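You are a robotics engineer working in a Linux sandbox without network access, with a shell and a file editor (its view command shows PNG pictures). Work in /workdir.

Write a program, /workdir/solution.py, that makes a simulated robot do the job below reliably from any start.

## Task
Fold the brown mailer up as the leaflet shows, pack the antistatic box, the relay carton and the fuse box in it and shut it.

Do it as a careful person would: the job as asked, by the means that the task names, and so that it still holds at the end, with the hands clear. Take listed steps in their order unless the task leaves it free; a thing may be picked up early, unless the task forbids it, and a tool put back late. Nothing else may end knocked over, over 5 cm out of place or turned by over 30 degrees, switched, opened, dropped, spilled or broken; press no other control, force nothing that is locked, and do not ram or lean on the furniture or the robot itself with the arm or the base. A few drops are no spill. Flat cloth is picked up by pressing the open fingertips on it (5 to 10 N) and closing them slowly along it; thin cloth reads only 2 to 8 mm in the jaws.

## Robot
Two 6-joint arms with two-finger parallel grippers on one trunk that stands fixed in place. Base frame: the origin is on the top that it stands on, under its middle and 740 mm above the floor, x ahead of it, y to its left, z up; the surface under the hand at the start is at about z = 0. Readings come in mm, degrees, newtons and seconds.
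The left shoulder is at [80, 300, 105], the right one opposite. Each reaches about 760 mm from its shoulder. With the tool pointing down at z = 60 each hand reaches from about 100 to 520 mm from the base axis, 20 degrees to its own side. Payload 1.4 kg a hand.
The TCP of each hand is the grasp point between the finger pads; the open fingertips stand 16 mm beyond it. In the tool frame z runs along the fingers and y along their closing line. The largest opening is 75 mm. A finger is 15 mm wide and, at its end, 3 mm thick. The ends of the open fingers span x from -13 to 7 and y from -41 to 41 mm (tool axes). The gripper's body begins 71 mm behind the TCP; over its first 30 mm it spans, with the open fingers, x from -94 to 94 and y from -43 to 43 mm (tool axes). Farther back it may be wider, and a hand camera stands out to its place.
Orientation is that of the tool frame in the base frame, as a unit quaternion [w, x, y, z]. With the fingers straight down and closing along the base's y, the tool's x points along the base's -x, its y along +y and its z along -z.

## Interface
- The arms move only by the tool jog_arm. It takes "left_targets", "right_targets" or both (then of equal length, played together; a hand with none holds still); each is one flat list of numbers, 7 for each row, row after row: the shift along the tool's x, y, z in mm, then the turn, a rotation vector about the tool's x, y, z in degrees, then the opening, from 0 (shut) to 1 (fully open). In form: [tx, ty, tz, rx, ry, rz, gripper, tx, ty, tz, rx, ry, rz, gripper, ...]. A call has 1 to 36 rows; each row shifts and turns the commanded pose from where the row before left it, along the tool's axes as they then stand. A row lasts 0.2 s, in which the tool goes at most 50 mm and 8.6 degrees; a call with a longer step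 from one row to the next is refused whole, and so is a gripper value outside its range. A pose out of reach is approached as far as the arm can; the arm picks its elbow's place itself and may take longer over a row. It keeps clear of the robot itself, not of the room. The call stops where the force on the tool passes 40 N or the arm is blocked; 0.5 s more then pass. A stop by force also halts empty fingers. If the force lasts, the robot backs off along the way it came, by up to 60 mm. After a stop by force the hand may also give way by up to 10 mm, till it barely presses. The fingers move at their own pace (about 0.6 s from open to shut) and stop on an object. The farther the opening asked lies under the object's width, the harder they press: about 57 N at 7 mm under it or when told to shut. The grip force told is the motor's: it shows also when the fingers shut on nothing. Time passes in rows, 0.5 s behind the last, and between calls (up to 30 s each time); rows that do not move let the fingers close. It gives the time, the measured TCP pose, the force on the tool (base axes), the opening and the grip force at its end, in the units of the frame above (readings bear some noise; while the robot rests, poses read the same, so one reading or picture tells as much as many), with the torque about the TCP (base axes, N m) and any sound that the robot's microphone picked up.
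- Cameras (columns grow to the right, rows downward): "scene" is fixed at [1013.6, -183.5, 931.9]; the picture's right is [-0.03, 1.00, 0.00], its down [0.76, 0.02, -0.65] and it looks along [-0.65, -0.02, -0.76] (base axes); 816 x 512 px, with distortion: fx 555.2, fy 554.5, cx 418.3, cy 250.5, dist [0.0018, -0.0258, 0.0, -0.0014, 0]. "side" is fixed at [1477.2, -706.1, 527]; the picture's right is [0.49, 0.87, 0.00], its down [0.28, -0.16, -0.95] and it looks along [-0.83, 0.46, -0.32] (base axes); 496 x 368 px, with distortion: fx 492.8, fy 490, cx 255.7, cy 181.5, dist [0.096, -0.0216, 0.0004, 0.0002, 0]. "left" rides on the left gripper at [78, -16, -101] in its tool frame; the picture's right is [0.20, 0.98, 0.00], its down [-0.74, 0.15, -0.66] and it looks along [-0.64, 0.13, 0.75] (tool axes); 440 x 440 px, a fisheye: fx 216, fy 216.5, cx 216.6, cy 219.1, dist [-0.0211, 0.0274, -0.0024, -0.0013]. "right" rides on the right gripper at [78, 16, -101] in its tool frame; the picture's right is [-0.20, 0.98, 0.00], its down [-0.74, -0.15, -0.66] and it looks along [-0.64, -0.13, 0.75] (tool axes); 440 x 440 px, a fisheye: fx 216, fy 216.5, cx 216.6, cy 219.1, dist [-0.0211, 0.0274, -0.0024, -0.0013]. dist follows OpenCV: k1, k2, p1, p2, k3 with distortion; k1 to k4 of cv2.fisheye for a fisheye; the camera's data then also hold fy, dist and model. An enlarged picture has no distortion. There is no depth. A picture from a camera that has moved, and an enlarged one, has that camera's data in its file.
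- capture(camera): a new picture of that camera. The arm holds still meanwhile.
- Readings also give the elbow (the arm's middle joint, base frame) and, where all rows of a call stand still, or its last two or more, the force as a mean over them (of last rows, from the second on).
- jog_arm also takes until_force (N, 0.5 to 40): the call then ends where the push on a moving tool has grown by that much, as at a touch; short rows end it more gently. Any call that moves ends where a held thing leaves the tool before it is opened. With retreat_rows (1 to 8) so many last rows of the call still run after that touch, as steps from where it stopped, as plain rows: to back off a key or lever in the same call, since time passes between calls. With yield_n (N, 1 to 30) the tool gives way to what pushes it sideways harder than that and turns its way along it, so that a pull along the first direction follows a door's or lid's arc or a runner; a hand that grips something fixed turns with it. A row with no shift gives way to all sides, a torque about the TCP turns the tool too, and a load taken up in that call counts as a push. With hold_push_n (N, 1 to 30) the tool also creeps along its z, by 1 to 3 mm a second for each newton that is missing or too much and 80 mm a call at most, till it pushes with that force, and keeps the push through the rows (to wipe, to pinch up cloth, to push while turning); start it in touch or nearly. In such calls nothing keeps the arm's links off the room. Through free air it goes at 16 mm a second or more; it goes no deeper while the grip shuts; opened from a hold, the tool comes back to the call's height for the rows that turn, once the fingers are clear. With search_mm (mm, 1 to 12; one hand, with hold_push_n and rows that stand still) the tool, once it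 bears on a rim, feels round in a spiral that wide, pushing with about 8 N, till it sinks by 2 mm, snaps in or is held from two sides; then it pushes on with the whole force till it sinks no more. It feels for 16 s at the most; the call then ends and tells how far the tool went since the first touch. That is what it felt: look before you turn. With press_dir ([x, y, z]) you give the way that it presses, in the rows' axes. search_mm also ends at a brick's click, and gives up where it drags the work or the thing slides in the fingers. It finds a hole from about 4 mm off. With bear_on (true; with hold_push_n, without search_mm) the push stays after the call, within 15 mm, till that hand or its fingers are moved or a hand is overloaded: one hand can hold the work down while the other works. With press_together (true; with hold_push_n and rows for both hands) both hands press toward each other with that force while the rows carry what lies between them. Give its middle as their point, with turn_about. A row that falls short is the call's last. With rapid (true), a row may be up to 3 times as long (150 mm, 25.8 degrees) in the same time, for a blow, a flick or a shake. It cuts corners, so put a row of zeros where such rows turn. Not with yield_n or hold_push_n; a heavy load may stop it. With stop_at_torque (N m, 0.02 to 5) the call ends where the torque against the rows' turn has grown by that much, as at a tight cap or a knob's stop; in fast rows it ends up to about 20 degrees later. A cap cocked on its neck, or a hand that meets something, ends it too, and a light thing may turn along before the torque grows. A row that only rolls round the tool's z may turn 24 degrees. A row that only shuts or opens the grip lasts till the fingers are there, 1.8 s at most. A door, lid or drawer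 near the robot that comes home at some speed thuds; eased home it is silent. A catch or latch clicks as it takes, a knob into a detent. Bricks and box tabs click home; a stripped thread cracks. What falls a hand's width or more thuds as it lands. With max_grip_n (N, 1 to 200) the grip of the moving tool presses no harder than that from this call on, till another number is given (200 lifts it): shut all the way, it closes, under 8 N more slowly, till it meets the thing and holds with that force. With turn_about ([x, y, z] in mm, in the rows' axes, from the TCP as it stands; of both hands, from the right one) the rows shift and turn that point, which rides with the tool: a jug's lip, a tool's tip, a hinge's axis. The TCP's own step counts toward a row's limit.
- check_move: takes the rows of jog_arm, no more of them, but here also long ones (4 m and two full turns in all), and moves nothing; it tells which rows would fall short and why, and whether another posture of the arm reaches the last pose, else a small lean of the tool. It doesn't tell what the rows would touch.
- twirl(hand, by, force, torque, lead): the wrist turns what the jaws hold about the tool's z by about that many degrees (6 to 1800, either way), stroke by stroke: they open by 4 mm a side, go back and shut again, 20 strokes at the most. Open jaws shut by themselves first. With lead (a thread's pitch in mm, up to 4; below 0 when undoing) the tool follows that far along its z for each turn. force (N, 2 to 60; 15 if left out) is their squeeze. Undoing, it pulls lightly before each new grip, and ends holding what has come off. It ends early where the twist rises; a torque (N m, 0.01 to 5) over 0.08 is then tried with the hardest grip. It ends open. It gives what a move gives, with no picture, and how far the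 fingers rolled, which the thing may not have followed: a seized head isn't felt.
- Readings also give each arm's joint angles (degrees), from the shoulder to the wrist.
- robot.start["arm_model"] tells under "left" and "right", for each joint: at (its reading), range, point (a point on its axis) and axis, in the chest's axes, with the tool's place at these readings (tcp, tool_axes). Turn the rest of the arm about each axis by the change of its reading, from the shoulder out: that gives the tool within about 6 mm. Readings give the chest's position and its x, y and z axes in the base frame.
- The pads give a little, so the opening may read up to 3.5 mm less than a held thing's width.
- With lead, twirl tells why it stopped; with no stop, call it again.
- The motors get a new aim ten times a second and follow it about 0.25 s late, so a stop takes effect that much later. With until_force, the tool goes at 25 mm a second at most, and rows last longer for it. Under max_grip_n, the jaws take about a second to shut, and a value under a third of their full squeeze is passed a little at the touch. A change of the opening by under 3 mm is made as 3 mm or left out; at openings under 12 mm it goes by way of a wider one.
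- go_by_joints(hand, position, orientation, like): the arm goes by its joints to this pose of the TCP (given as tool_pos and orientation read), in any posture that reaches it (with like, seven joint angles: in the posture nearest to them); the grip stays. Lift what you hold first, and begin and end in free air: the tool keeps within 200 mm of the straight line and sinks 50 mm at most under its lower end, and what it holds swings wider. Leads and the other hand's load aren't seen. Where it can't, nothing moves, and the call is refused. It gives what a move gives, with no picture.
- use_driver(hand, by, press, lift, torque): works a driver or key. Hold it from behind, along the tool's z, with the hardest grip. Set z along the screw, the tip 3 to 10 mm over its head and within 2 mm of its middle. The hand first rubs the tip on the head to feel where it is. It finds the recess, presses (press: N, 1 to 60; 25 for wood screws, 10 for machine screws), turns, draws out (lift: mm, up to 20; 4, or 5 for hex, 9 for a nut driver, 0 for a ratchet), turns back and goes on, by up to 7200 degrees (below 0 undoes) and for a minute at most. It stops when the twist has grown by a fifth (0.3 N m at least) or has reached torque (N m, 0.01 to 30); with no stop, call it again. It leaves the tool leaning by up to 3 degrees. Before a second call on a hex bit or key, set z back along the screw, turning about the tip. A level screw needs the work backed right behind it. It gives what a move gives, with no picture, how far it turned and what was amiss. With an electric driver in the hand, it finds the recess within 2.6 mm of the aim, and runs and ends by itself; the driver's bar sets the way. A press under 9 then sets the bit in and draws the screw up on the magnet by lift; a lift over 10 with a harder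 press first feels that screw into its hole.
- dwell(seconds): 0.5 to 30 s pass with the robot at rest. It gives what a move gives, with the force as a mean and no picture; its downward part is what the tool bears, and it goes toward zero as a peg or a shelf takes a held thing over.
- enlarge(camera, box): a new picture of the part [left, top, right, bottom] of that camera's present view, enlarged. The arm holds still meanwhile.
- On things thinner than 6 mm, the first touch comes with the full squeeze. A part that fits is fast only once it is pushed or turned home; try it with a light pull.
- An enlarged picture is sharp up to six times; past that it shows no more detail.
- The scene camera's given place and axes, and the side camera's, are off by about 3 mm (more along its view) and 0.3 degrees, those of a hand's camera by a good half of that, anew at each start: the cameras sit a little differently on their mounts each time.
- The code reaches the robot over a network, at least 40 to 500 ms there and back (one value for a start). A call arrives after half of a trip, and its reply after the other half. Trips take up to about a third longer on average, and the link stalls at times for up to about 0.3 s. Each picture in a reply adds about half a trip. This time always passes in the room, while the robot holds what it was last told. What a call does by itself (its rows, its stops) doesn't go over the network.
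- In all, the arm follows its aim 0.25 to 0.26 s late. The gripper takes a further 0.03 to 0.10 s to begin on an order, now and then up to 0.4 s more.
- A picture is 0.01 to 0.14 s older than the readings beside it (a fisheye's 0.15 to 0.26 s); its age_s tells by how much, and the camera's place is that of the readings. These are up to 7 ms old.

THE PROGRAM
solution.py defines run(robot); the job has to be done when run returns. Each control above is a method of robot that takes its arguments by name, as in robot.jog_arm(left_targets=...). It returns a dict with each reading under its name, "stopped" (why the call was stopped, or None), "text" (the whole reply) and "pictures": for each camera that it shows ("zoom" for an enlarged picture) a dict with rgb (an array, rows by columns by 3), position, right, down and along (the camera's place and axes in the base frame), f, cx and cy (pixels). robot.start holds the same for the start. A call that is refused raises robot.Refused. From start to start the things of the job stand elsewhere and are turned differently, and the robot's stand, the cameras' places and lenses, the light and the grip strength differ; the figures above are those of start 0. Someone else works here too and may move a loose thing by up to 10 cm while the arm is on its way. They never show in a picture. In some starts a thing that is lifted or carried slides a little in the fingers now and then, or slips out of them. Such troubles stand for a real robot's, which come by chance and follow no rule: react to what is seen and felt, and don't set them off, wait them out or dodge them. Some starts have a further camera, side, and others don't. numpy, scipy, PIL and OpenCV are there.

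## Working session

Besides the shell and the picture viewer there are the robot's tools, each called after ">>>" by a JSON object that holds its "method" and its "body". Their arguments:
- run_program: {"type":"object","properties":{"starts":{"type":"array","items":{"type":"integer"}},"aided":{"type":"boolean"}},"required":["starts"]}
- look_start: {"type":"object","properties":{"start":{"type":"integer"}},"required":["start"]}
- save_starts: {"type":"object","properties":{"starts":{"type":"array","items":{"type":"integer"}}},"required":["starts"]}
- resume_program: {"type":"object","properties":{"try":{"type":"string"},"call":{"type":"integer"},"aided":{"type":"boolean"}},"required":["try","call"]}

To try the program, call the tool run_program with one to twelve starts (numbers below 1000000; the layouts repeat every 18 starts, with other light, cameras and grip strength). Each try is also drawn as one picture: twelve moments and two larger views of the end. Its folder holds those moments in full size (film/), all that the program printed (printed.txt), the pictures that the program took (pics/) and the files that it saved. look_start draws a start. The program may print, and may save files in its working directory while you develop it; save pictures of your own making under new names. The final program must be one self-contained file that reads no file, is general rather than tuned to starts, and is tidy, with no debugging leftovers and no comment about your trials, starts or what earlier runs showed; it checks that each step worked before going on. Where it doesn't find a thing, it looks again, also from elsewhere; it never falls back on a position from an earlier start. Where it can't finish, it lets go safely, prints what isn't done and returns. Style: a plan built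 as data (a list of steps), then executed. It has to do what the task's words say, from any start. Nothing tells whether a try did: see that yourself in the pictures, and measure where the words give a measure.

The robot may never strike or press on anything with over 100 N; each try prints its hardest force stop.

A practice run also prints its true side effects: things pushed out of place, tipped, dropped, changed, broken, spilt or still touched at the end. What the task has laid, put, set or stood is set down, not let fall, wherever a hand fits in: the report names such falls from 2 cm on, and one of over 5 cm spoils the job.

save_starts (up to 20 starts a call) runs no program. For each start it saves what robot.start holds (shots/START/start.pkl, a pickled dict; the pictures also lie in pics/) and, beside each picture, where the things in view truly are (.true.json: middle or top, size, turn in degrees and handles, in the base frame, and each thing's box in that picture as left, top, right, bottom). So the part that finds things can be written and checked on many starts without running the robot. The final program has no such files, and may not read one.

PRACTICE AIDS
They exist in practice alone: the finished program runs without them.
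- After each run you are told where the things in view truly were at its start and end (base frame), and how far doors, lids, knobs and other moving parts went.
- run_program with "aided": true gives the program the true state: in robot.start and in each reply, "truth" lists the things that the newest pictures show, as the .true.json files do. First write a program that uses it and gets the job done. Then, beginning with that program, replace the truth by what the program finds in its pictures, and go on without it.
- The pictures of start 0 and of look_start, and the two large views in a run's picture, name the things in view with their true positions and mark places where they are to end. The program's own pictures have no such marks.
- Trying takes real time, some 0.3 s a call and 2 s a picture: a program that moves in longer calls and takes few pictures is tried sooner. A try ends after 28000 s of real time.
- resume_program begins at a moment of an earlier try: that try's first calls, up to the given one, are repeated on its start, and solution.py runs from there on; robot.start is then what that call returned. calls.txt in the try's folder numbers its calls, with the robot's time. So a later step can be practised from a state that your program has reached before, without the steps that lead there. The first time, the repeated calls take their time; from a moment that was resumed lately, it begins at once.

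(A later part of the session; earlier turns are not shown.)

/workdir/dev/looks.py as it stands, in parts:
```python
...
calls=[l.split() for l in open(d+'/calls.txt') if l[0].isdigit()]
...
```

View /workdir/out/m1.png

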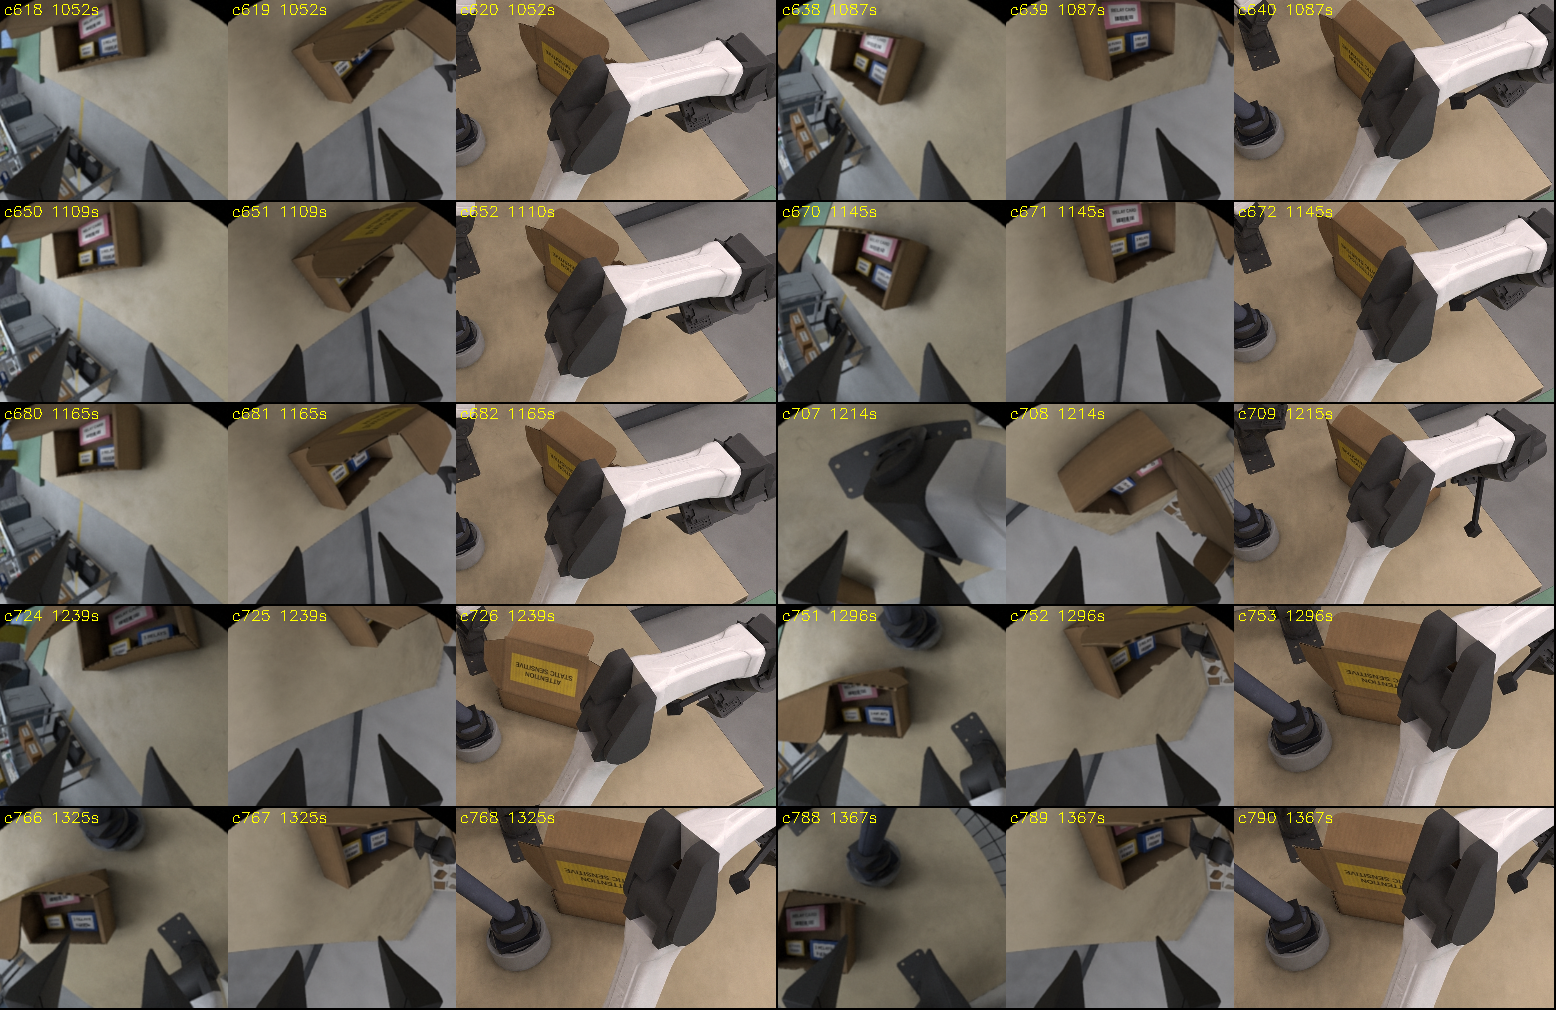

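```bash
cd /workdir && ls runs/071_start79/film; python3 - <<'E'
import cv2
i=cv2.imread('/workdir/runs/071_start79/film/10_1120s.png'); print(i.shape)
h,w=i.shape[:2]; c=i[int(h*.1):int(h*.85),int(w*.25):int(w*.85)]
cv2.imwrite('/workdir/out/m1.png',cv2.resize(c,None,fx=1000/c.shape[1],fy=1000/c.shape[1],interpolation=cv2.INTER_CUBIC))
L=[l.split() for l in open(f'/workdir/runs/071_start79/calls.txt')]
print(' '.join(f'{L[i][0]}{L[i][3][0]}:{float(L[i][1])-float(L[i-1][1]):.1f}' for i in range(618,710)))
E
for s in 61 64 71 73; do awk '/^#22 /,/^#25 /' runs/070_start$s/out.txt | cut -c1-140 | grep "rim\|look\|^#"; done; for s in 55 61; do awk '/^#22 /,/^#25 /' runs/069_start$s/out.txt | cut -c1-140 | grep "rim\|look\|^#"; done
```

```text
00_0s.png
01_37s.png
02_87s.png
03_130s.png
04_191s.png
05_309s.png
06_487s.png
07_635s.png
08_784s.png
09_910s.png
10_1120s.png
11_1380s.png
(400, 640, 3)
619c:0.2 620e:0.1 621e:0.2 622j:4.5 623j:2.7 624j:3.2 625j:1.0 626j:2.2 627j:2.9 628j:1.4 629j:1.9 630j:1.6 631j:1.8 632j:3.1 633j:1.6 634j:1.0 635j:1.0 636j:1.5 637j:3.3 638c:0.1 639c:0.2 640e:0.1 641e:0.2 642j:7.0 643j:2.0 644j:3.1 645j:1.5 646j:1.0 647j:1.0 648j:2.7 649j:3.5 650c:0.1 651c:0.1 652e:0.2 653e:0.1 654j:4.5 655j:2.6 656j:3.1 657j:1.0 658j:2.4 659j:2.6 660j:1.3 661j:1.8 662j:1.6 663j:1.9 664j:3.0 665j:1.6 666j:1.1 667j:2.0 668j:1.0 669j:3.7 670c:0.0 671c:0.2 672e:0.2 673e:0.2 674j:7.0 675j:1.9 676j:2.9 677j:1.4 678j:2.7 679j:3.4 680c:0.1 681c:0.2 682e:0.2 683e:0.1 684j:5.2 685j:1.0 686j:2.3 687j:4.2 688j:1.1 689j:2.0 690j:4.0 691j:1.9 692j:1.6 693j:1.0 694j:5.3 695j:0.8 696j:1.1 697j:1.1 698j:1.9 699j:1.4 700j:0.9 701j:2.2 702j:1.9 703j:2.2 704j:1.4 705j:1.0 706j:3.4 707c:0.1 708c:0.1 709e:0.2 710e:0.2
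#22 crease the tuck flap c589 t=1176
   . rim c594 l(95,-37,67) e(3,1,-5) o35.6 g0 F95.5,-54.5,67.3/95.3,-18.9,67.5 N17/1 t+=93 t-=80 I+=87 I-=99 (1.8,2.5,-0.5)
 look36 0.83 t=1225 M=(364,40,90) moved(1.3,1.5,-0.2) err(-1.5,-2.0,0.3) L=-19[-18] T=67[65]
#23 crease a lid wing c611 t=1225
   . rim c613 r(94,-34,66) e(1,4,-7) o35.6 g0 F93.6,-52.2,65.9/93.6,-16.6,66.2 N1/17 t+=93 t-=92 I+=86 I-=88 (1.5,2.0,-0.3)
 look37 0.85 t=1287 M=(365,40,90) moved(-0.5,-0.6,-0.0) err(-0.9,-2.6,0.3) W+=94[93]
#24 crease a lid wing c637 t=1287
   . rim c639 l(95,-36,68) e(3,2,-5) o35.6 g0 F95.1,-53.8,68.0/95.1,-18.2,68.4 N18/2 t+=94 t-=93 I+=86 I-=86 (1.0,2.6,-0.3)
 look38 0.88 t=1345 M=(363,41,89) moved(1.0,1.6,-0.6) err(-1.0,-2.0,-0.3) W-=92[93]
#25 tuck the lid in c661 t=1345
#22 crease the tuck flap c573 t=891
   . rim c578 l(95,-37,67) e(3,1,-6) o35.9 g0 F95.3,-54.7,66.4/95.2,-18.8,66.7 N17/1 t+=90 I+=90 L=-21 (0.7,1.6,0.4)
 look34 0.88 t=930 M=(362,37,90) moved(1.0,1.2,-0.2) err(-0.7,-0.4,-0.6) L=-18[-16] T=63[64]
#23 crease a lid wing c595 t=930
   . rim c598 r(94,-36,68) e(2,2,-5) o35.9 g0 F93.9,-53.6,67.3/94.0,-17.7,67.8 N2/18 t+=93 I+=86 t-=92 I-=88 (0.7,0.4,0.6)
 look35 0.89 t=982 M=(363,38,89) moved(0.1,-1.0,-0.3) err(-0.6,-1.4,0.1) W+=92[91]
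#24 crease a lid wing c622 t=982
   . rim c625 l(94,-39,67) e(2,-1,-6) o35.5 g0 F94.2,-56.5,67.0/94.2,-21.0,67.3 N18/1 t+=94 I+=86 t-=94 I-=86 L=-18 (0.6,1.4,-0.1)
 look36 0.91 t=1033 M=(362,39,89) moved(1.1,1.1,-0.2) err(0.5,-0.3,-0.1) W-=89[91]
#25 tuck the lid in c649 t=1033
#22 crease the tuck flap c568 t=910
   . rim c572 l(95,-36,67) e(2,2,-6) o35.7 g0 F94.5,-53.8,66.4/94.6,-18.1,66.8 N19/0 t+=95 t-=81 I+=86 I-=99 (1.3,0.3,0.2)
 look34 0.82 t=949 M=(365,36,90) moved(0.6,0.2,-0.5) err(-0.7,-1.1,-0.7) L=-16[-15] T=60[62]
#23 crease a lid wing c590 t=949
   . rim c594 r(95,-38,69) e(3,-0,-4) o35.4 g0 F95.4,-56.1,69.3/95.1,-20.7,69.4 N1/18 t+=94 t-=93 I+=86 I-=87 (0.7,1.1,0.7)
 look35 0.81 t=1001 M=(365,36,90) moved(0.2,0.4,-0.1) err(-0.6,-0.6,-0.7) W+=96[92]
#24 crease a lid wing c617 t=1001
   . rim c620 l(94,-35,68) e(2,3,-5) o35.4 g0 F94.2,-53.0,68.2/94.3,-17.6,68.3 N19/1 t+=95 t-=93 I+=86 I-=86 W+=92 (0.6,0.7,0.7)
 look36 0.84 t=1051 M=(365,36,91) moved(0.3,-0.2,0.4) err(0.7,-0.8,-0.4) W-=90[91]
#25 tuck the lid in c644 t=1051
#22 crease the tuck flap c573 t=1162
   . rim c575 l(93,-36,71) e(1,2,-1) o35.8 g0 F93.1,-54.3,71.5/93.1,-18.5,71.5 N20/1 O-=90 t+=94 t-=81 I+=86 I-=99 (-1.9,-0.4,0.6)
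 look34 0.78 t=1210 M=(358,37,89) moved(0.7,1.8,-0.8) err(2.5,0.2,-0.4) L=-16[-16] T=65[64]
#23 crease a lid wing c594 t=1210
   . rim c597 r(94,-35,68) e(1,3,-5) o36.2 g0 F93.7,-53.1,67.4/93.6,-16.9,67.8 N2/19 O-=90 t+=94 t-=94 I+=86 I-=86 (-2.5,-0.3,0.4)
 look35 0.79 t=1272 M=(359,36,89) moved(-0.9,-0.8,0.1) err(1.6,-0.6,-0.3) W+=92[92]
#24 crease a lid wing c620 t=1272
   . rim c625 l(93,-38,72) e(1,-0,-0) o35.8 g0 F93.5,-56.0,72.3/93.5,-20.2,72.4 N19/2 O-=90 t+=94 t-=93 I+=86 I-=86 (-1.6,0.6,0.3)
 look36 0.82 t=1334 M=(358,34,89) moved(-1.3,0.8,-0.7) err(-0.7,-0.8,-0.0) W-=91[92]
#25 tuck the lid in c647 t=1334
#22 crease the tuck flap c712 t=1264
   . rim c715 l(93,-34,66) e(1,4,-7) o36.0 g0 F93.0,-52.0,66.0/93.3,-16.0,66.3 N17/2 O-=90 t+=94 t-=80 I+=86 I-=99 T=0 (2.5,1.6,0.2)
 look38 0.75 t=1310 M=(372,27,90) moved(-2.2,-1.7,0.8) err(-3.7,-2.3,0.6) L=-22[-18] T=68[68]
#23 crease a lid wing c733 t=1310
   . rim c736 r(94,-34,70) e(2,4,-3) o36.0 g1 F94.1,-52.3,69.5/94.1,-16.3,70.1 N1/18 O-=90 t+=94 t-=94 I+=86 I-=86 L=-18 (3.7,2.3,-0.6)
 look39 0.83 t=1362 M=(374,33,89) moved(5.8,-1.9,-0.6) err(2.1,-3.2,-0.0) W+=91[92]
#24 crease a lid wing c759 t=1362
   . rim c761 l(93,-38,68) e(1,-0,-5) o35.7 g1 F93.3,-56.0,67.9/93.0,-20.3,68.4 N17/1 t+=93 t-=94 I+=86 I-=86 L=-18 (-2.1,3.2,0.0)
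 look40 0.76 t=1414 M=(373,30,90) moved(-3.4,1.4,0.1) err(-2.3,-2.7,0.1) W-=91[92]
#25 tuck the lid in c784 t=1414
```

View /workdir/out/m1.png

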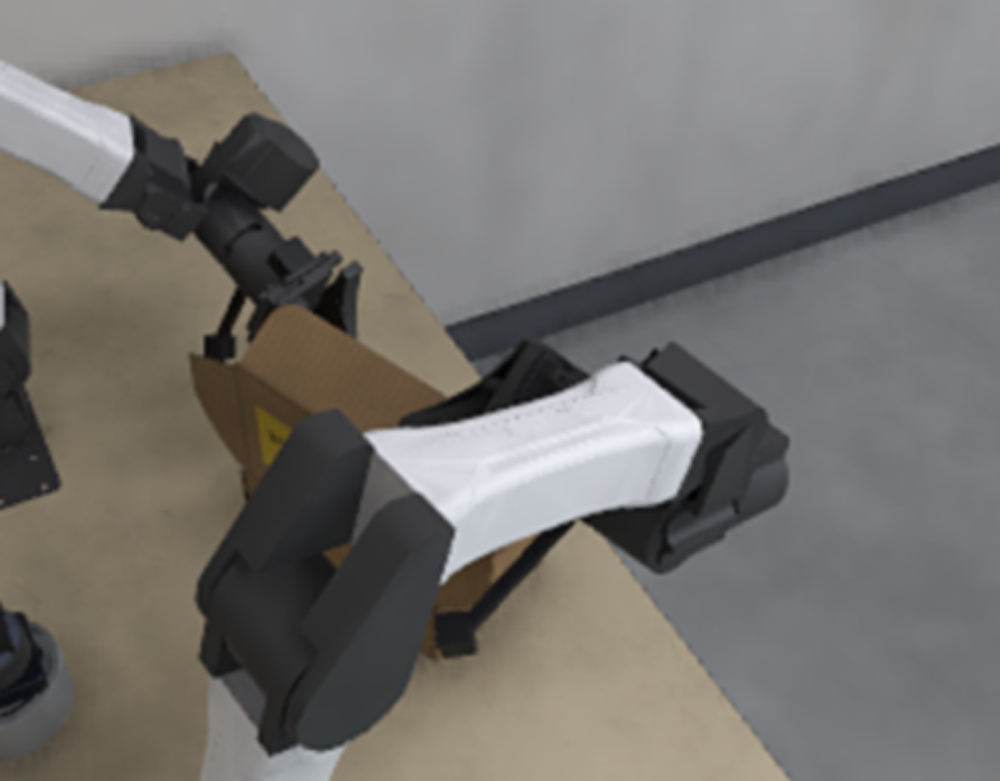

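```bash
cd /workdir && python3 dev/looks.py 071_start79 860 1090 0123 200; python3 - <<'E'
L=[l.split() for l in open(f'/workdir/runs/071_start79/calls.txt')]
print(' '.join(f'{L[i][0]}{L[i][3][0]}:{float(L[i][1])-float(L[i-1][1]):.1f}' for i in range(560,622)))
E
```

```text
561e:0.2 562j:2.8 563j:2.6 564j:1.0 565j:1.0 566c:0.1 567j:1.2 568j:1.0 569j:1.2 570j:3.2 571j:1.9 572j:5.4 573j:1.8 574j:1.7 575j:1.2 576j:1.0 577j:1.0 578j:1.0 579j:1.6 580j:1.9 581j:1.4 582j:1.4 583c:0.1 584j:2.2 585j:3.0 586c:0.1 587c:0.2 588e:0.1 589e:0.2 590j:5.2 591j:1.0 592j:2.2 593j:6.0 594j:2.2 595j:2.0 596j:2.0 597j:1.9 598j:1.7 599j:1.5 600j:3.0 601j:1.6 602j:1.7 603j:0.8 604j:1.4 605j:3.5 606c:0.1 607c:0.1 608e:0.2 609e:0.2 610j:6.5 611j:1.8 612j:3.8 613j:1.4 614j:1.2 615j:1.1 616j:2.7 617j:3.4 618c:0.1 619c:0.2 620e:0.1 621e:0.2 622j:4.5
```

View /workdir/out/m1.png

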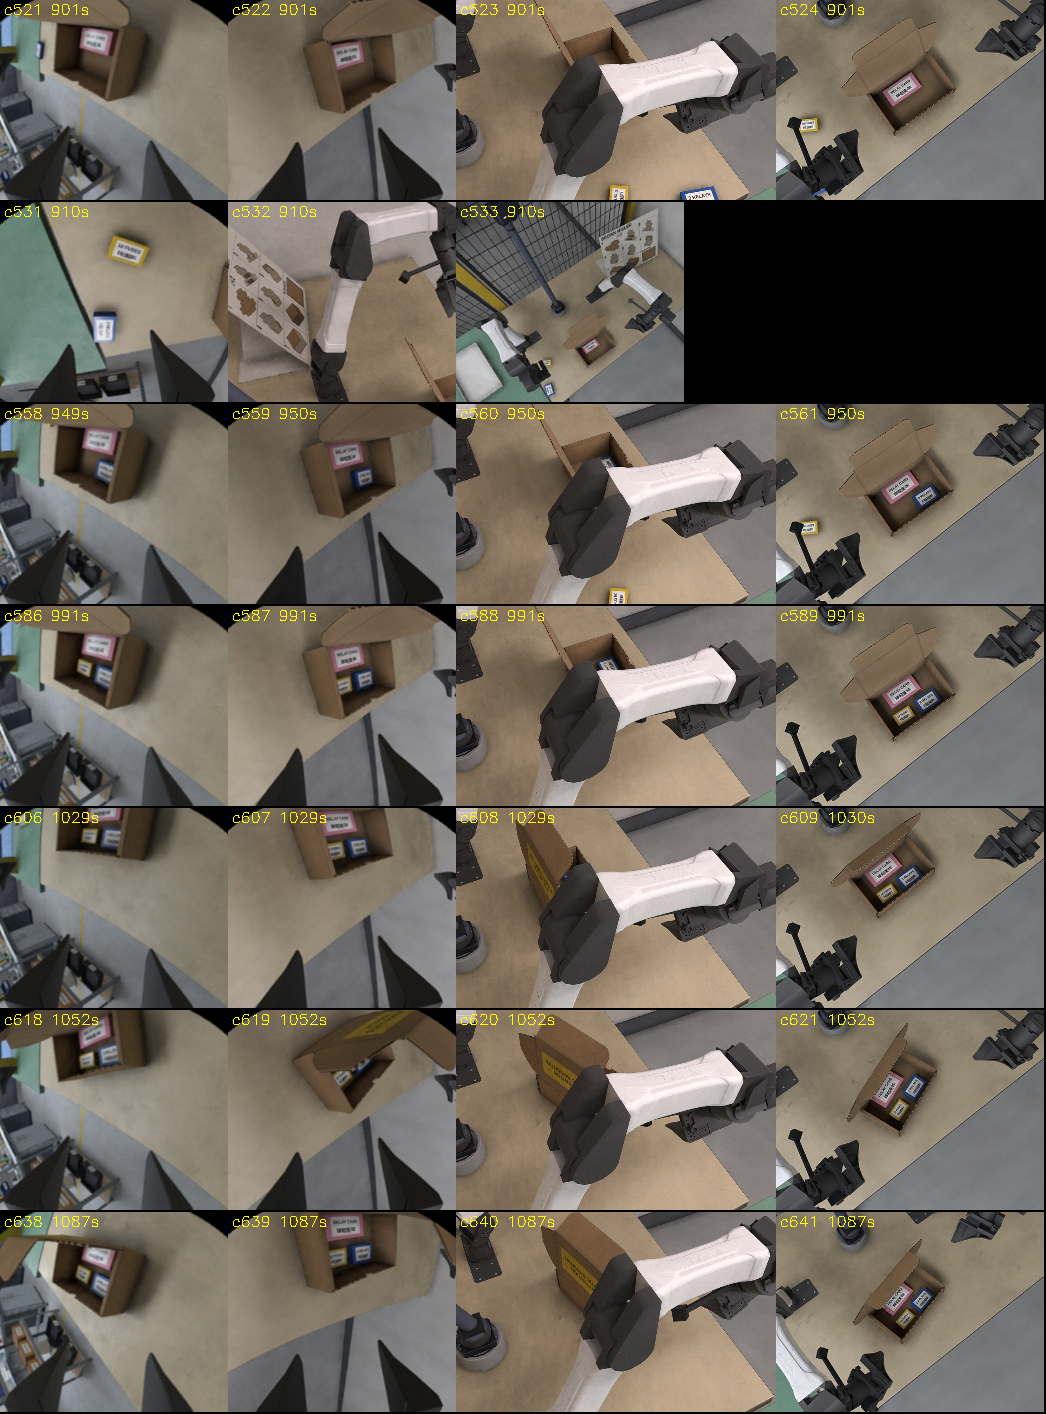

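```bash
cd /workdir && python3 - <<'E'
for r,a,b in (('070_start71',346,384),('070_start64',320,356),('071_start82',347,389)):
    L=[l.split() for l in open(f'/workdir/runs/{r}/calls.txt')]
    print(r,' '.join(f'{L[i][0]}{L[i][3][0]}:{float(L[i][1])-float(L[i-1][1]):.1f}' for i in range(a,b)))
E
cat dev/t70.py | head -30; grep -h "   . shut\|   . in \|   . over 58" runs/070_start*/out.txt runs/069_start*/out.txt | cut -c1-150 | awk '$2=="shut"{print}' | sed 's/.*) o/o/' | awk '{print $1,$2}' | sort | uniq -c | sort -k2 | awk '{printf "%s×%s%s ",$1,$2,$3}'
```

```text
070_start71 347j:6.1 348j:1.0 349j:1.0 350j:1.0 351j:1.5 352j:1.0 353j:1.0 354j:2.2 355j:2.6 356j:2.6 357j:3.1 358j:1.4 359j:1.0 360j:1.0 361j:1.0 362j:1.7 363j:1.7 364j:2.2 365j:1.4 366j:1.6 367j:3.4 368j:1.2 369j:1.4 370j:1.3 371j:1.4 372j:1.0 373j:1.0 374j:3.2 375j:1.2 376j:1.0 377j:1.5 378j:1.6 379j:1.1 380j:3.7 381c:0.1 382c:0.1 383e:0.2 384e:0.1
070_start64 321j:5.6 322j:1.3 323j:1.8 324j:1.3 325j:1.4 326j:2.6 327j:3.0 328j:3.0 329j:3.4 330j:1.7 331j:1.4 332j:1.4 333j:1.4 334j:1.4 335j:2.0 336j:2.8 337j:1.8 338j:1.9 339j:4.1 340j:1.6 341j:1.7 342j:1.8 343j:1.8 344j:1.4 345j:1.5 346j:1.4 347j:1.1 348j:1.4 349j:1.6 350j:2.2 351j:1.7 352j:4.1 353c:0.4 354c:0.7 355e:0.7 356e:0.8
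071_start82 348j:6.1 349j:1.0 350j:1.0 351j:1.0 352j:1.5 353j:1.0 354j:1.0 355j:2.2 356j:2.7 357j:2.6 358j:3.1 359j:1.4 360j:1.0 361j:1.0 362j:1.1 363j:1.1 364j:2.0 365j:1.2 366j:1.0 367j:1.1 368j:1.0 369j:2.0 370j:1.8 371j:1.5 372j:1.6 373j:3.1 374j:2.6 375j:1.4 376j:1.8 377j:1.2 378j:1.5 379j:1.0 380j:1.0 381j:3.0 382j:2.0 383j:1.3 384j:1.0 385j:1.2 386j:1.7 387j:1.2 388j:3.6 389c:0.1
import sys; sys.path.insert(0,'/workdir/dev')
from tap import *
rows=[]
for d in sorted(glob.glob('/workdir/runs/069_*')+glob.glob('/workdir/runs/070_*')+glob.glob('/workdir/runs/067_*')):
    if not os.path.exists(d+'/step22.pkl'): continue
    try: j=pickle.load(open(d+'/step22.pkl','rb'))
    except Exception as e: continue
    P=j.rig.robot.P; b=P['brown mailer']; M=place(b[0],b[1],b[3]); r=[]
    for it in j.items:
        p=P[it.name]; D=inv(M)@place(p[0],p[1],p[3]); E=inv(j.M)@it.T
        r+=[D[0,3]*j.packer.sign,D[1,3],wrap(2*heading(D))/2, E[0,3]*j.packer.sign,E[1,3]]
    rows.append(r); print(d[-11:],j.packer.name,j.near.name,np.array(r))
print(np.mean(rows,0)); print(np.std(rows,0))
1×o8.2g51 1×o8.2g56 1×o8.3g47 1×o8.3g48 1×o8.3g50 1×o8.3g51 1×o8.4g41 1×o8.4g42 1×o8.4g43 2×o8.4g44 2×o8.4g45 4×o8.4g46 2×o8.4g47 2×o8.4g48 3×o8.4g49 2×o8.4g50 1×o8.4g51 4×o8.4g52 1×o8.4g53 1×o8.4g54 2×o8.4g55 1×o8.4g56 2×o8.4g60 1×o8.5g42 1×o8.5g46 1×o8.5g49 1×o8.5g51 1×o8.6g39 1×o8.6g48 
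```

```bash
cd /workdir; ls; wc -l src/*; cat src/core.py src/shape.py
```

```text
dev
out
pics
runs
shots
solution.py
src
start0
      0 src/__pycache__
    317 src/core.py
    369 src/fold.py
     85 src/hand.py
      6 src/head.txt
    450 src/job.py
    100 src/plan.py
     88 src/shape.py
    284 src/sight.py
    214 src/track.py
   1913 total
import re
from functools import partial
from itertools import product
import numpy as np, cv2
from scipy.spatial.transform import Rotation
from scipy.optimize import least_squares
from scipy.ndimage import gaussian_filter1d

HANDS = ("left", "right")
UP = np.array([0.0, 0.0, 1.0])
TIP = np.array([1.5, 0.0, 16.0])             # end of the shut fingers, tool axes
JOINTS = [0, 1, 3, 4, 5, 6]                  # the readings that belong to real joints
STIFFNESS = np.array([80, 80, 80, 10, 10, 10.0])       # N m / rad
STICTION = np.array([0.16, 0.17, 0.25, 0.24, 0.22, 0.18])   # degrees that a joint trails
MARGIN = np.array([[2, 56, 20, 2, 9, 2.0], [2, 2, 2, 2, 9, 2.0]])     # degrees kept from the joints' ends
TRUNK = [(0 * UP, 70 * UP, 55), (0 * UP, 700 * UP, 25)]


def sin(a): return np.sin(np.radians(a))
def cos(a): return np.cos(np.radians(a))
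def unit(v): return np.asarray(v, float) / np.linalg.norm(v)
def wrap(a): return (a + 180) % 360 - 180
def rot(v): return cv2.Rodrigues(np.radians(np.asarray(v, float)))[0]
def rotvec(R): return np.degrees(Rotation.from_matrix(R).as_rotvec())
def apply(T, P): return np.asarray(P, float) @ T[:3, :3].T + T[:3, 3]
def inv(T): return pose(-T[:3, :3].T @ T[:3, 3], T[:3, :3].T)
def place(x, y, yaw): return pose((x, y, 0), rot([0, 0, yaw]))
def bearing(v): return np.degrees(np.arctan2(v[1], v[0]))
def heading(T): return bearing(T[:3, 0])


def pose(p=(0, 0, 0), R=None):
    T = np.eye(4)
    T[:3, 3] = p
    if R is not None:
        T[:3, :3] = R
    return T


def blend(A, B, s):
    turn = rotvec(A[:3, :3].T @ B[:3, :3])
    return pose(A[:3, 3] + s * (B[:3, 3] - A[:3, 3]), A[:3, :3] @ rot(s * turn))


def axes(z, x):
    z = unit(z)
    x = unit(np.asarray(x, float) - np.dot(x, z) * z)
    return np.c_[x, np.cross(z, x), z]


def lean(toward, tilt, camera):
    """Tool axes: fingers down, camera at azimuth `camera`, then the wrist tilted to azimuth `toward`."""
    return rot(np.array([-sin(toward), cos(toward), 0]) * tilt) @ axes(-UP, (cos(camera), sin(camera), 0))


def at(p, R, tip=TIP):
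    """The tool pose with axes R that puts the tool's point `tip` at p."""
    return pose(np.asarray(p, float) - R @ tip, R)


def to_segment(points, a, b):
    """Distances of points from the segment a-b."""
    share = np.clip((points - a) @ (b - a) / ((b - a) @ (b - a) + 1e-9), 0, 1)
    return np.linalg.norm(points - a - share[..., None] * (b - a), axis=-1)


class Failed(Exception):
    """A step did not work."""


class Way:
    """A point of a path: true tool pose, opening (mm), and a force to be put on the point `tip`."""

    def __init__(self, T=None, grip=None, force=None, tip=TIP, straight=True):
        self.T, self.grip, self.force, self.tip, self.straight = T, grip, force, tip, straight


class Arm:
    def __init__(self, name, model, reading):
        self.name = name
        self.zero = np.array(model["at"])[JOINTS]
        self.limits = np.array(model["range"], float)[JOINTS]
        self.points = np.array(model["point"])[JOINTS] + [0, 0, 105]
        self.axes = np.array([unit(a) for a in np.array(model["axis"])[JOINTS]])
        u, _, v = np.linalg.svd(np.array(model["tool_axes"]).T)
        self.tool = pose(np.array(model["tcp"]) + [0, 0, 105], u @ v)
        self.offset = np.zeros(6)            # true joint angles less the readings
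        self.trim = np.zeros(6)
        self.read(reading)
        self.grip = min(75.0, self.opening)
        self.restart()
        self.adrift = False

    def read(self, r):
        w, x, y, z = r[self.name + "_orientation"]
        self.measured = pose(r[self.name + "_tool_pos"], Rotation.from_quat([x, y, z, w]).as_matrix())
        self.q = np.array(r[self.name + "_joint angles"])[JOINTS]
        self.opening = r[self.name + "_opening"]
        self.squeeze = r[self.name + "_finger_force"]

    def restart(self):
        """The robot has dropped its aim and goes on from where it stands."""
        self.command, self.adrift = self.measured, True
        self.goal, self.bend, self.drag = self.q + self.offset, np.zeros(6), np.zeros(6)

    def recover(self):
        """At rest in free air: after a stop, learn from where the arm stands what the robot now aims at."""
        if self.adrift:
            self.command = self.fk(self.q + self.drag) @ inv(self.fk(self.q)) @ self.measured
            self.trim, self.adrift = np.zeros(6), False

    def correct(self, offset):
        self.goal, self.offset = self.goal - self.offset + offset, offset

    def chain(self, q):
        R, t, points, turn_axes = np.eye(3), np.zeros(3), [], []
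        for p, a, angle in zip(self.points, self.axes, q - self.zero):
            points.append(R @ p + t)
            turn_axes.append(R @ a)
            Q = rot(a * angle)
            t, R = t + R @ (p - Q @ p), R @ Q
        return pose(t, R) @ self.tool, np.array(points), np.array(turn_axes)

    def fk(self, q):
        return self.chain(q)[0]

    def ik(self, T, q=None, tip=TIP):
        """True joint angles for pose T; at a joint's end the tip's place goes before the tool's turn."""
        low, high = self.limits[:, 0] + self.offset + MARGIN[0], self.limits[:, 1] + self.offset - MARGIN[1]
        q = np.clip(self.goal if q is None else q, low, high)
        for _ in range(60):
            F, P, A = self.chain(q)
            x = apply(F, tip)
            error = np.r_[apply(T, tip) - x, 40 * np.radians(rotvec(T[:3, :3] @ F[:3, :3].T))]
            J = np.vstack([np.cross(A, x - P).T, 40 * A.T])
            for _ in range(2):
                step = np.degrees(np.linalg.solve(J.T @ J + 4 * np.eye(6), J.T @ error))
                held = ((q <= low) & (step < 0)) | ((q >= high) & (step > 0))
                if not held.any():
                    break
                J[:, held] = 0
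            q = np.clip(q + step * min(1, 20 / (np.abs(step).max() + 1e-9)), low, high)
            if np.abs(step).max() < 0.005:
                break
        return q

    def links(self, q):
        """The arm as capsules (end, end, radius): foot, upper arm, then forearm, wrist and gripper."""
        T, P, A = self.chain(q)
        side = 18 if self.name == "right" else -18
        gripper = [((-44, 0, -95), (-44, 0, -150), 33), ((-78, -48, -78), (-78, 48, -78), 20), ((-10, -48, -78), (-10, 48, -78), 20),
                   ((86, side, -110), (-15, 0, -135), 18), ((86, side, -102), (86, side, -116), 22)]
        return [(P[0] * (1, 1, 0), P[0] * (1, 1, 0) + 110 * UP, 52), (P[1], P[2], 36), (P[2], P[3], 42),
                (P[4] - 55 * A[4], P[4] + 35 * A[4], 36)] + [(apply(T, a), apply(T, b), r) for a, b, r in gripper]

    def clearance(self, q):
        """How far (mm) wrist and gripper keep from the arm's own foot and upper arm and from the trunk."""
        links = self.links(q)
        points = np.array([(a, (a + b) / 2, b) for a, b, _ in links[3:]])
        radii = np.array([[r] for _, _, r in links[3:]])
        return min((to_segment(points, a, b) - radii - r).min() for a, b, r in links[:2] + TRUNK)

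    def miss(self, q, T):
        """How far joint angles q leave the tool from pose T, in millimetres and degrees together."""
        D = inv(T) @ self.fk(q)
        return np.linalg.norm(apply(D, TIP) - TIP) + np.linalg.norm(rotvec(D[:3, :3]))

    def posture(self, T, tip=TIP):
        """Joint angles for pose T, found without regard to where the arm is."""
        turn, sense = bearing(T[:3, 3] - self.points[0]), self.axes[0, 2]
        camera = T[:3, 0] - T[2, 0] * (T[:3, 2] - UP) / (T[2, 2] - 1 - 1e-6)
        return self.ik(T, np.array([sense * turn, 15, 70, 60, 90, sense * wrap(180 + turn - bearing(camera))]), tip)

    def solve(self, T, clear=22):
        """Joint angles that reach T clear of the robot itself; None if there are none."""
        q = self.posture(T)
        return q if self.miss(q, T) < 1.5 and self.clearance(q) > clear else None

    def true(self):
        return self.fk(self.q + self.offset) @ inv(self.fk(self.q)) @ self.measured

    def tip(self, tip=TIP):
        return apply(self.true(), tip)

    def yielding(self, q, force, tip):
        """How far the soft joints give when the point `tip` presses with `force`."""
        if force is None:
            return np.zeros(6)
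        T, P, A = self.chain(q)
        return np.degrees(np.cross(A, apply(T, tip) - P) @ np.asarray(force, float) / 1000 / STIFFNESS)

    def pull(self, gain, limit):
        """Trim the aim by a share of what the joints lag."""
        self.trim = np.clip(self.trim + gain * (self.goal - self.offset - self.q), -limit, limit)

    def aim(self):
        """What the arm was last told: true joint angles, their give under the force wanted, and the opening."""
        return self.goal, self.bend, self.grip

    def leg(self, aim, way):
        """The stretch from `aim` to `way`: a function of 0..1 that gives aims."""
        first, start, grip = aim
        knots, end = [first], start
        if way.T is not None and way.straight:
            shift, A = pose(way.tip), self.fk(first)
            count = int(max(np.linalg.norm(way.T[:3, 3] - A[:3, 3]) / 25, np.linalg.norm(rotvec(A[:3, :3].T @ way.T[:3, :3])) / 12)) + 1
            for i in range(1, count + 1):
                knots.append(self.ik(blend(A @ shift, way.T @ shift, i / count) @ inv(shift), knots[-1], way.tip))
        elif way.T is not None:
            last = min((self.ik(way.T, first, way.tip), self.posture(way.T, way.tip)), key=lambda q: self.miss(q, way.T))
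            heights = [apply(self.fk(q), TIP)[2] for q in (first, last)]
            for s in np.linspace(0, 1, 7)[1:]:
                q = first + s * (last - first)
                sag = np.interp(s, (0, 1), heights) - apply(self.fk(q), TIP)[2]
                knots.append(self.ik(pose(sag * UP) @ self.fk(q), q) if sag > 1 else q)
        if way.T is not None or way.force is not None:
            end = self.yielding(knots[-1], way.force, way.tip)
        places, grip = np.linspace(0, 1, len(knots)), grip if way.grip is None else way.grip
        return lambda s: (np.array([np.interp(s, places, joint) for joint in np.transpose(knots)]), start + s * (end - start), grip)

    def row(self, q, bend, grip):
        """The jog row that takes the arm on to the true joint angles q, allowing for give and friction."""
        self.drag = np.clip(self.drag + 0.5 * (q - self.goal), -STICTION, STICTION)
        self.goal, self.bend, self.grip = q, bend, grip
        target = q + bend + self.drag + self.trim - self.offset
        target = self.fk(np.clip(target, self.limits[:, 0] + 0.5, self.limits[:, 1] - 0.5))
        step = inv(self.command) @ target
        step = blend(np.eye(4), step, 1 / max(1, np.linalg.norm(step[:3, 3]) / 49, np.linalg.norm(rotvec(step[:3, :3])) / 8.5))
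        self.command = self.command @ step
        return [*step[:3, 3], *rotvec(step[:3, :3]), grip / 75]


class Rig:
    """Moves the two arms through true poses."""

    def __init__(self, robot):
        self.robot, self.heard = robot, ""
        self.arm = {h: Arm(h, robot.start["arm_model"][h], robot.start) for h in HANDS}

    def move(self, speed=200, turn=36, still=0, squeeze=None, **paths):
        """Lead each named hand along its list of Ways, both in step, then wait `still` rows.

        The move is taken up again where card has sprung out of the fingers, and more gently where a press was too hard."""
        aims = self.aims(paths, speed, turn, still)
        for _ in range(6):
            stopped, aims = self.play(aims, squeeze)
            if not stopped:
                return
            hard = [h for h in HANDS if re.search(rf"\({h} hand\): the (force|arm was blocked)", stopped) and np.abs(aims[h][0][1]).max() > 2.5]
            if not hard and "left the tool" not in stopped:
                break
            for h, arm in self.arm.items():
                rest = [(q, bend * (0.75 if h in hard else 1), grip) for q, bend, grip in aims[h]]
                q, bend, grip = rest[0]
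                aims[h] = [(arm.goal + s * (q - arm.goal), s * bend, grip) for s in (0.2, 0.4, 0.6, 0.8)] + rest
        raise Failed("the arm stopped: " + stopped)

    def aims(self, paths, speed, turn, still):
        """For each hand, its aims at every row of the move."""
        aims, marks = {h: [self.arm[h].aim()] for h in paths}, np.linspace(0, 1, 25)
        for i in range(max(map(len, paths.values()))):
            legs = {h: self.arm[h].leg(aims[h][-1], path[i] if i < len(path) else Way()) for h, path in paths.items()}
            time = np.full(24, 1e-3)
            for h, leg in legs.items():
                angles = [sum(leg(s)[:2]) for s in marks]
                poses = [self.arm[h].fk(q) for q in angles]
                steps = [inv(A) @ B for A, B in zip(poses, poses[1:])]
                time = np.max([time, [np.linalg.norm(D[:3, 3]) / speed for D in steps],
                               [np.linalg.norm(rotvec(D[:3, :3])) / turn for D in steps],
                               np.abs(np.diff(angles, axis=0)).max(1) / 70], axis=0)
            time = np.r_[0, np.cumsum(time)]
            for s in np.interp(np.linspace(0, time[-1], int(np.ceil(time[-1] / 0.19)) + 1)[1:], time, marks):
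                for h, leg in legs.items():
                    aims[h].append(leg(s))
        return {h: each[1:] + each[-1:] * still for h, each in aims.items()}

    def play(self, aims, squeeze):
        """Send the aims as rows. Returns why the robot stopped, if it did, and both hands' aims from there on."""
        count = max(map(len, aims.values()))
        for first in range(0, count, 36):
            before = {h: (self.arm[h].command, *self.arm[h].aim()) for h in aims}
            options = {h + "_targets": [float(x) for aim in each[first:first + 36] for x in self.arm[h].row(*aim)] for h, each in aims.items()}
            if squeeze is not None:
                options["max_grip_n"] = squeeze
            try:
                reply = self.robot.jog_arm(**options)
            except self.robot.Refused as refusal:
                for h, state in before.items():
                    self.arm[h].command, self.arm[h].goal, self.arm[h].bend, self.arm[h].grip = state
                raise Failed(f"the move was refused: {refusal}")
            for arm in self.arm.values():
                arm.read(reply)
            self.heard += reply["text"].partition("heard:")[2].partition("\n")[0]
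            if reply["stopped"]:
                row = re.search(r"row (\d+)", reply["stopped"])
                done = min(first + (int(row[1]) - 1 if row else 0), count - 1)
                rest = {h: aims.get(h, [arm.aim()] * count)[done:] for h, arm in self.arm.items()}
                for arm in self.arm.values():
                    arm.restart()
                return reply["stopped"], rest
            for h, short in re.findall(r"(left|right) hand out of reach.*?short by (\d+)", reply["text"]):
                self.arm[h].adrift = True
                if int(short) > 8:
                    raise Failed(f"the {h} hand can't reach")
        return None, {}

    def settle(self, *hands, within=1.2):
        """In free air: trim the aim until the hands stand where they should."""
        for h in hands:
            self.arm[h].recover()
        for _ in range(3):
            off = [h for h in hands if np.linalg.norm(self.arm[h].tip() - apply(self.arm[h].fk(self.arm[h].goal), TIP)) > within]
            if not off:
                return
            for h in off:
                self.arm[h].pull(0.8, 1)
            self.move(still=1, **{h: [Way()] for h in off})
from core import *


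# ---------------------------------------------------------------- the mailer
# Its frame: X along the base, +Y toward the lid. A panel is (parent, point on its hinge, way out, outline).

def arc(x, y, radius, first, last, count):
    return [(x + radius * cos(a), y + radius * sin(a)) for a in np.linspace(first, last, count)]


def disc(x, y, radius):
    return np.array(arc(x, y, radius, 0, 330, 12))


def mirrored(points, flip):
    points = np.array(points, float)
    return np.vstack([points, points[::-1] * flip])


PANELS = {
    "base": (None, None, None, mirrored([(108.3, -66.6), (108.3, 66.6)], (-1, 1))),
    "front": ("base", (0, -66.6), (0, -1), mirrored([*arc(0, -134, 11, 60, 0, 2), (105, -134), (105, -66.6)], (-1, 1))),
    "back": ("base", (0, 66.6), (0, 1), mirrored([(105, 66.6), (105, 134.6)], (-1, 1))),
    "lid": ("back", (0, 134.6), (0, 1), mirrored([(97, 134.6), (97, 263.5)], (-1, 1))),
    "tuck": ("lid", (0, 263.5), (0, 1), mirrored([(92.8, 263.5), *arc(70.8, 303.5, 22, 0, 90, 4)], (-1, 1))),
}
for s, k in ((1, "+"), (-1, "-")):
    for name, parent, hinge, outline in (
            ("outer", "base", 108.3, mirrored([(108.3, 68), (176.3, 68)], (1, -1))),
            ("top", "outer" + k, 176.3, mirrored([(176.3, 63.6), (183, 63.6)], (1, -1))),
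            ("inner", "top" + k, 183, mirrored([(183, 63.6), (248, 60)], (1, -1))),
            ("front ear", "front", 105, [(105, -69.5), (105, -132.5), (142, -130), (166, -117), (166, -70)]),
            ("back ear", "back", 105, [(105, 69.5), (105, 132.5), (142, 130), (166, 117), (166, 70)]),
            ("wing", "lid", 97, [(97, 135), (112, 140), (124, 148), (140, 165), (155.4, 190), (155.4, 236), (97, 257)])):
        PANELS[name + k] = (parent, (s * hinge, 0), (s, 0), np.array(outline, float) * (s, 1))

BLANK = mirrored([*arc(0, -134, 11, 90, 0, 4), (105, -134), (105, -132.5), (142, -130), (166, -117), (166, -73),
                  (163, -69.5), (176.3, -68), (176.3, -63.6), (248, -60), (248, -46.5), (250, -45), (250, -25),
                  (248, -23), (248, 23), (250, 25), (250, 45), (248, 46.5), (248, 60), (176.3, 63.6), (176.3, 68),
                  (163, 69.5), (166, 73), (166, 117), (142, 130), (105, 132.5), (105, 134.6), (100, 136), (112, 140),
                  (124, 148), (140, 165), (155.4, 190), (155.4, 236), (97, 257), (97, 263.3), (92.8, 263.3),
                  *arc(70.8, 303.5, 22, 0, 90, 5)], (-1, 1))


def frame(panel, angles):
    """Takes a panel's points on the flat blank to where they are with the creases at `angles`."""
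    parent, hinge, out, _ = PANELS[panel]
    if parent is None:
        return np.eye(4)
    p, R = np.array([*hinge, 1.5]), rot(np.array([out[1], -out[0], 0]) * angles.get(panel, 0))
    return frame(parent, angles) @ pose(p - R @ p, R)


def lifted(points, z=0.0):
    return np.c_[points, np.zeros(len(points)) + z]


def depth(outline, point):
    """How far (mm) a point lies inside an outline; below 0 outside."""
    return cv2.pointPolygonTest(np.asarray(outline, np.float32)[:, :2].copy(), (float(point[0]), float(point[1])), True)


def along(outline, step):
    """Points along an anticlockwise outline, with their outward normals."""
    points, normals = [], []
    for a, b in zip(outline, np.roll(outline, -1, 0)):
        length = np.linalg.norm(b - a)
        if length >= 8:
            t, count = (b - a) / length, max(1, int((length - 3) / step))
            points += [a + (1.5 + (i + 0.5) / count * (length - 3)) * t for i in range(count)]
            normals += [(t[1], -t[0])] * count
    return np.array(points), np.array(normals)


class Item:
    def __init__(self, name, size, tint):
        self.name, self.size, self.tint = name, np.array(size, float), np.array(tint)
        self.corners = np.array([(x, y, z) for z in (0, 1) for x, y in ((.5, .5), (-.5, .5), (-.5, -.5), (.5, -.5))]) * size
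        self.T = None

    def outline(self, T=None):
        return apply(self.T if T is None else T, self.corners[:4])[:, :2]


CARD_TINT = np.array([0.092, -0.073])        # tints are (log red/green, log blue/green), less the table's
ITEMS = {"antistatic box": ((105, 54, 18), (0.30, 0.26)),
         "relay carton": ((70, 45, 18), (-0.50, 0.65)),
         "fuse box": ((56, 36, 17), (0.07, -0.72))}wc: src/__pycache__: Is a directory
```

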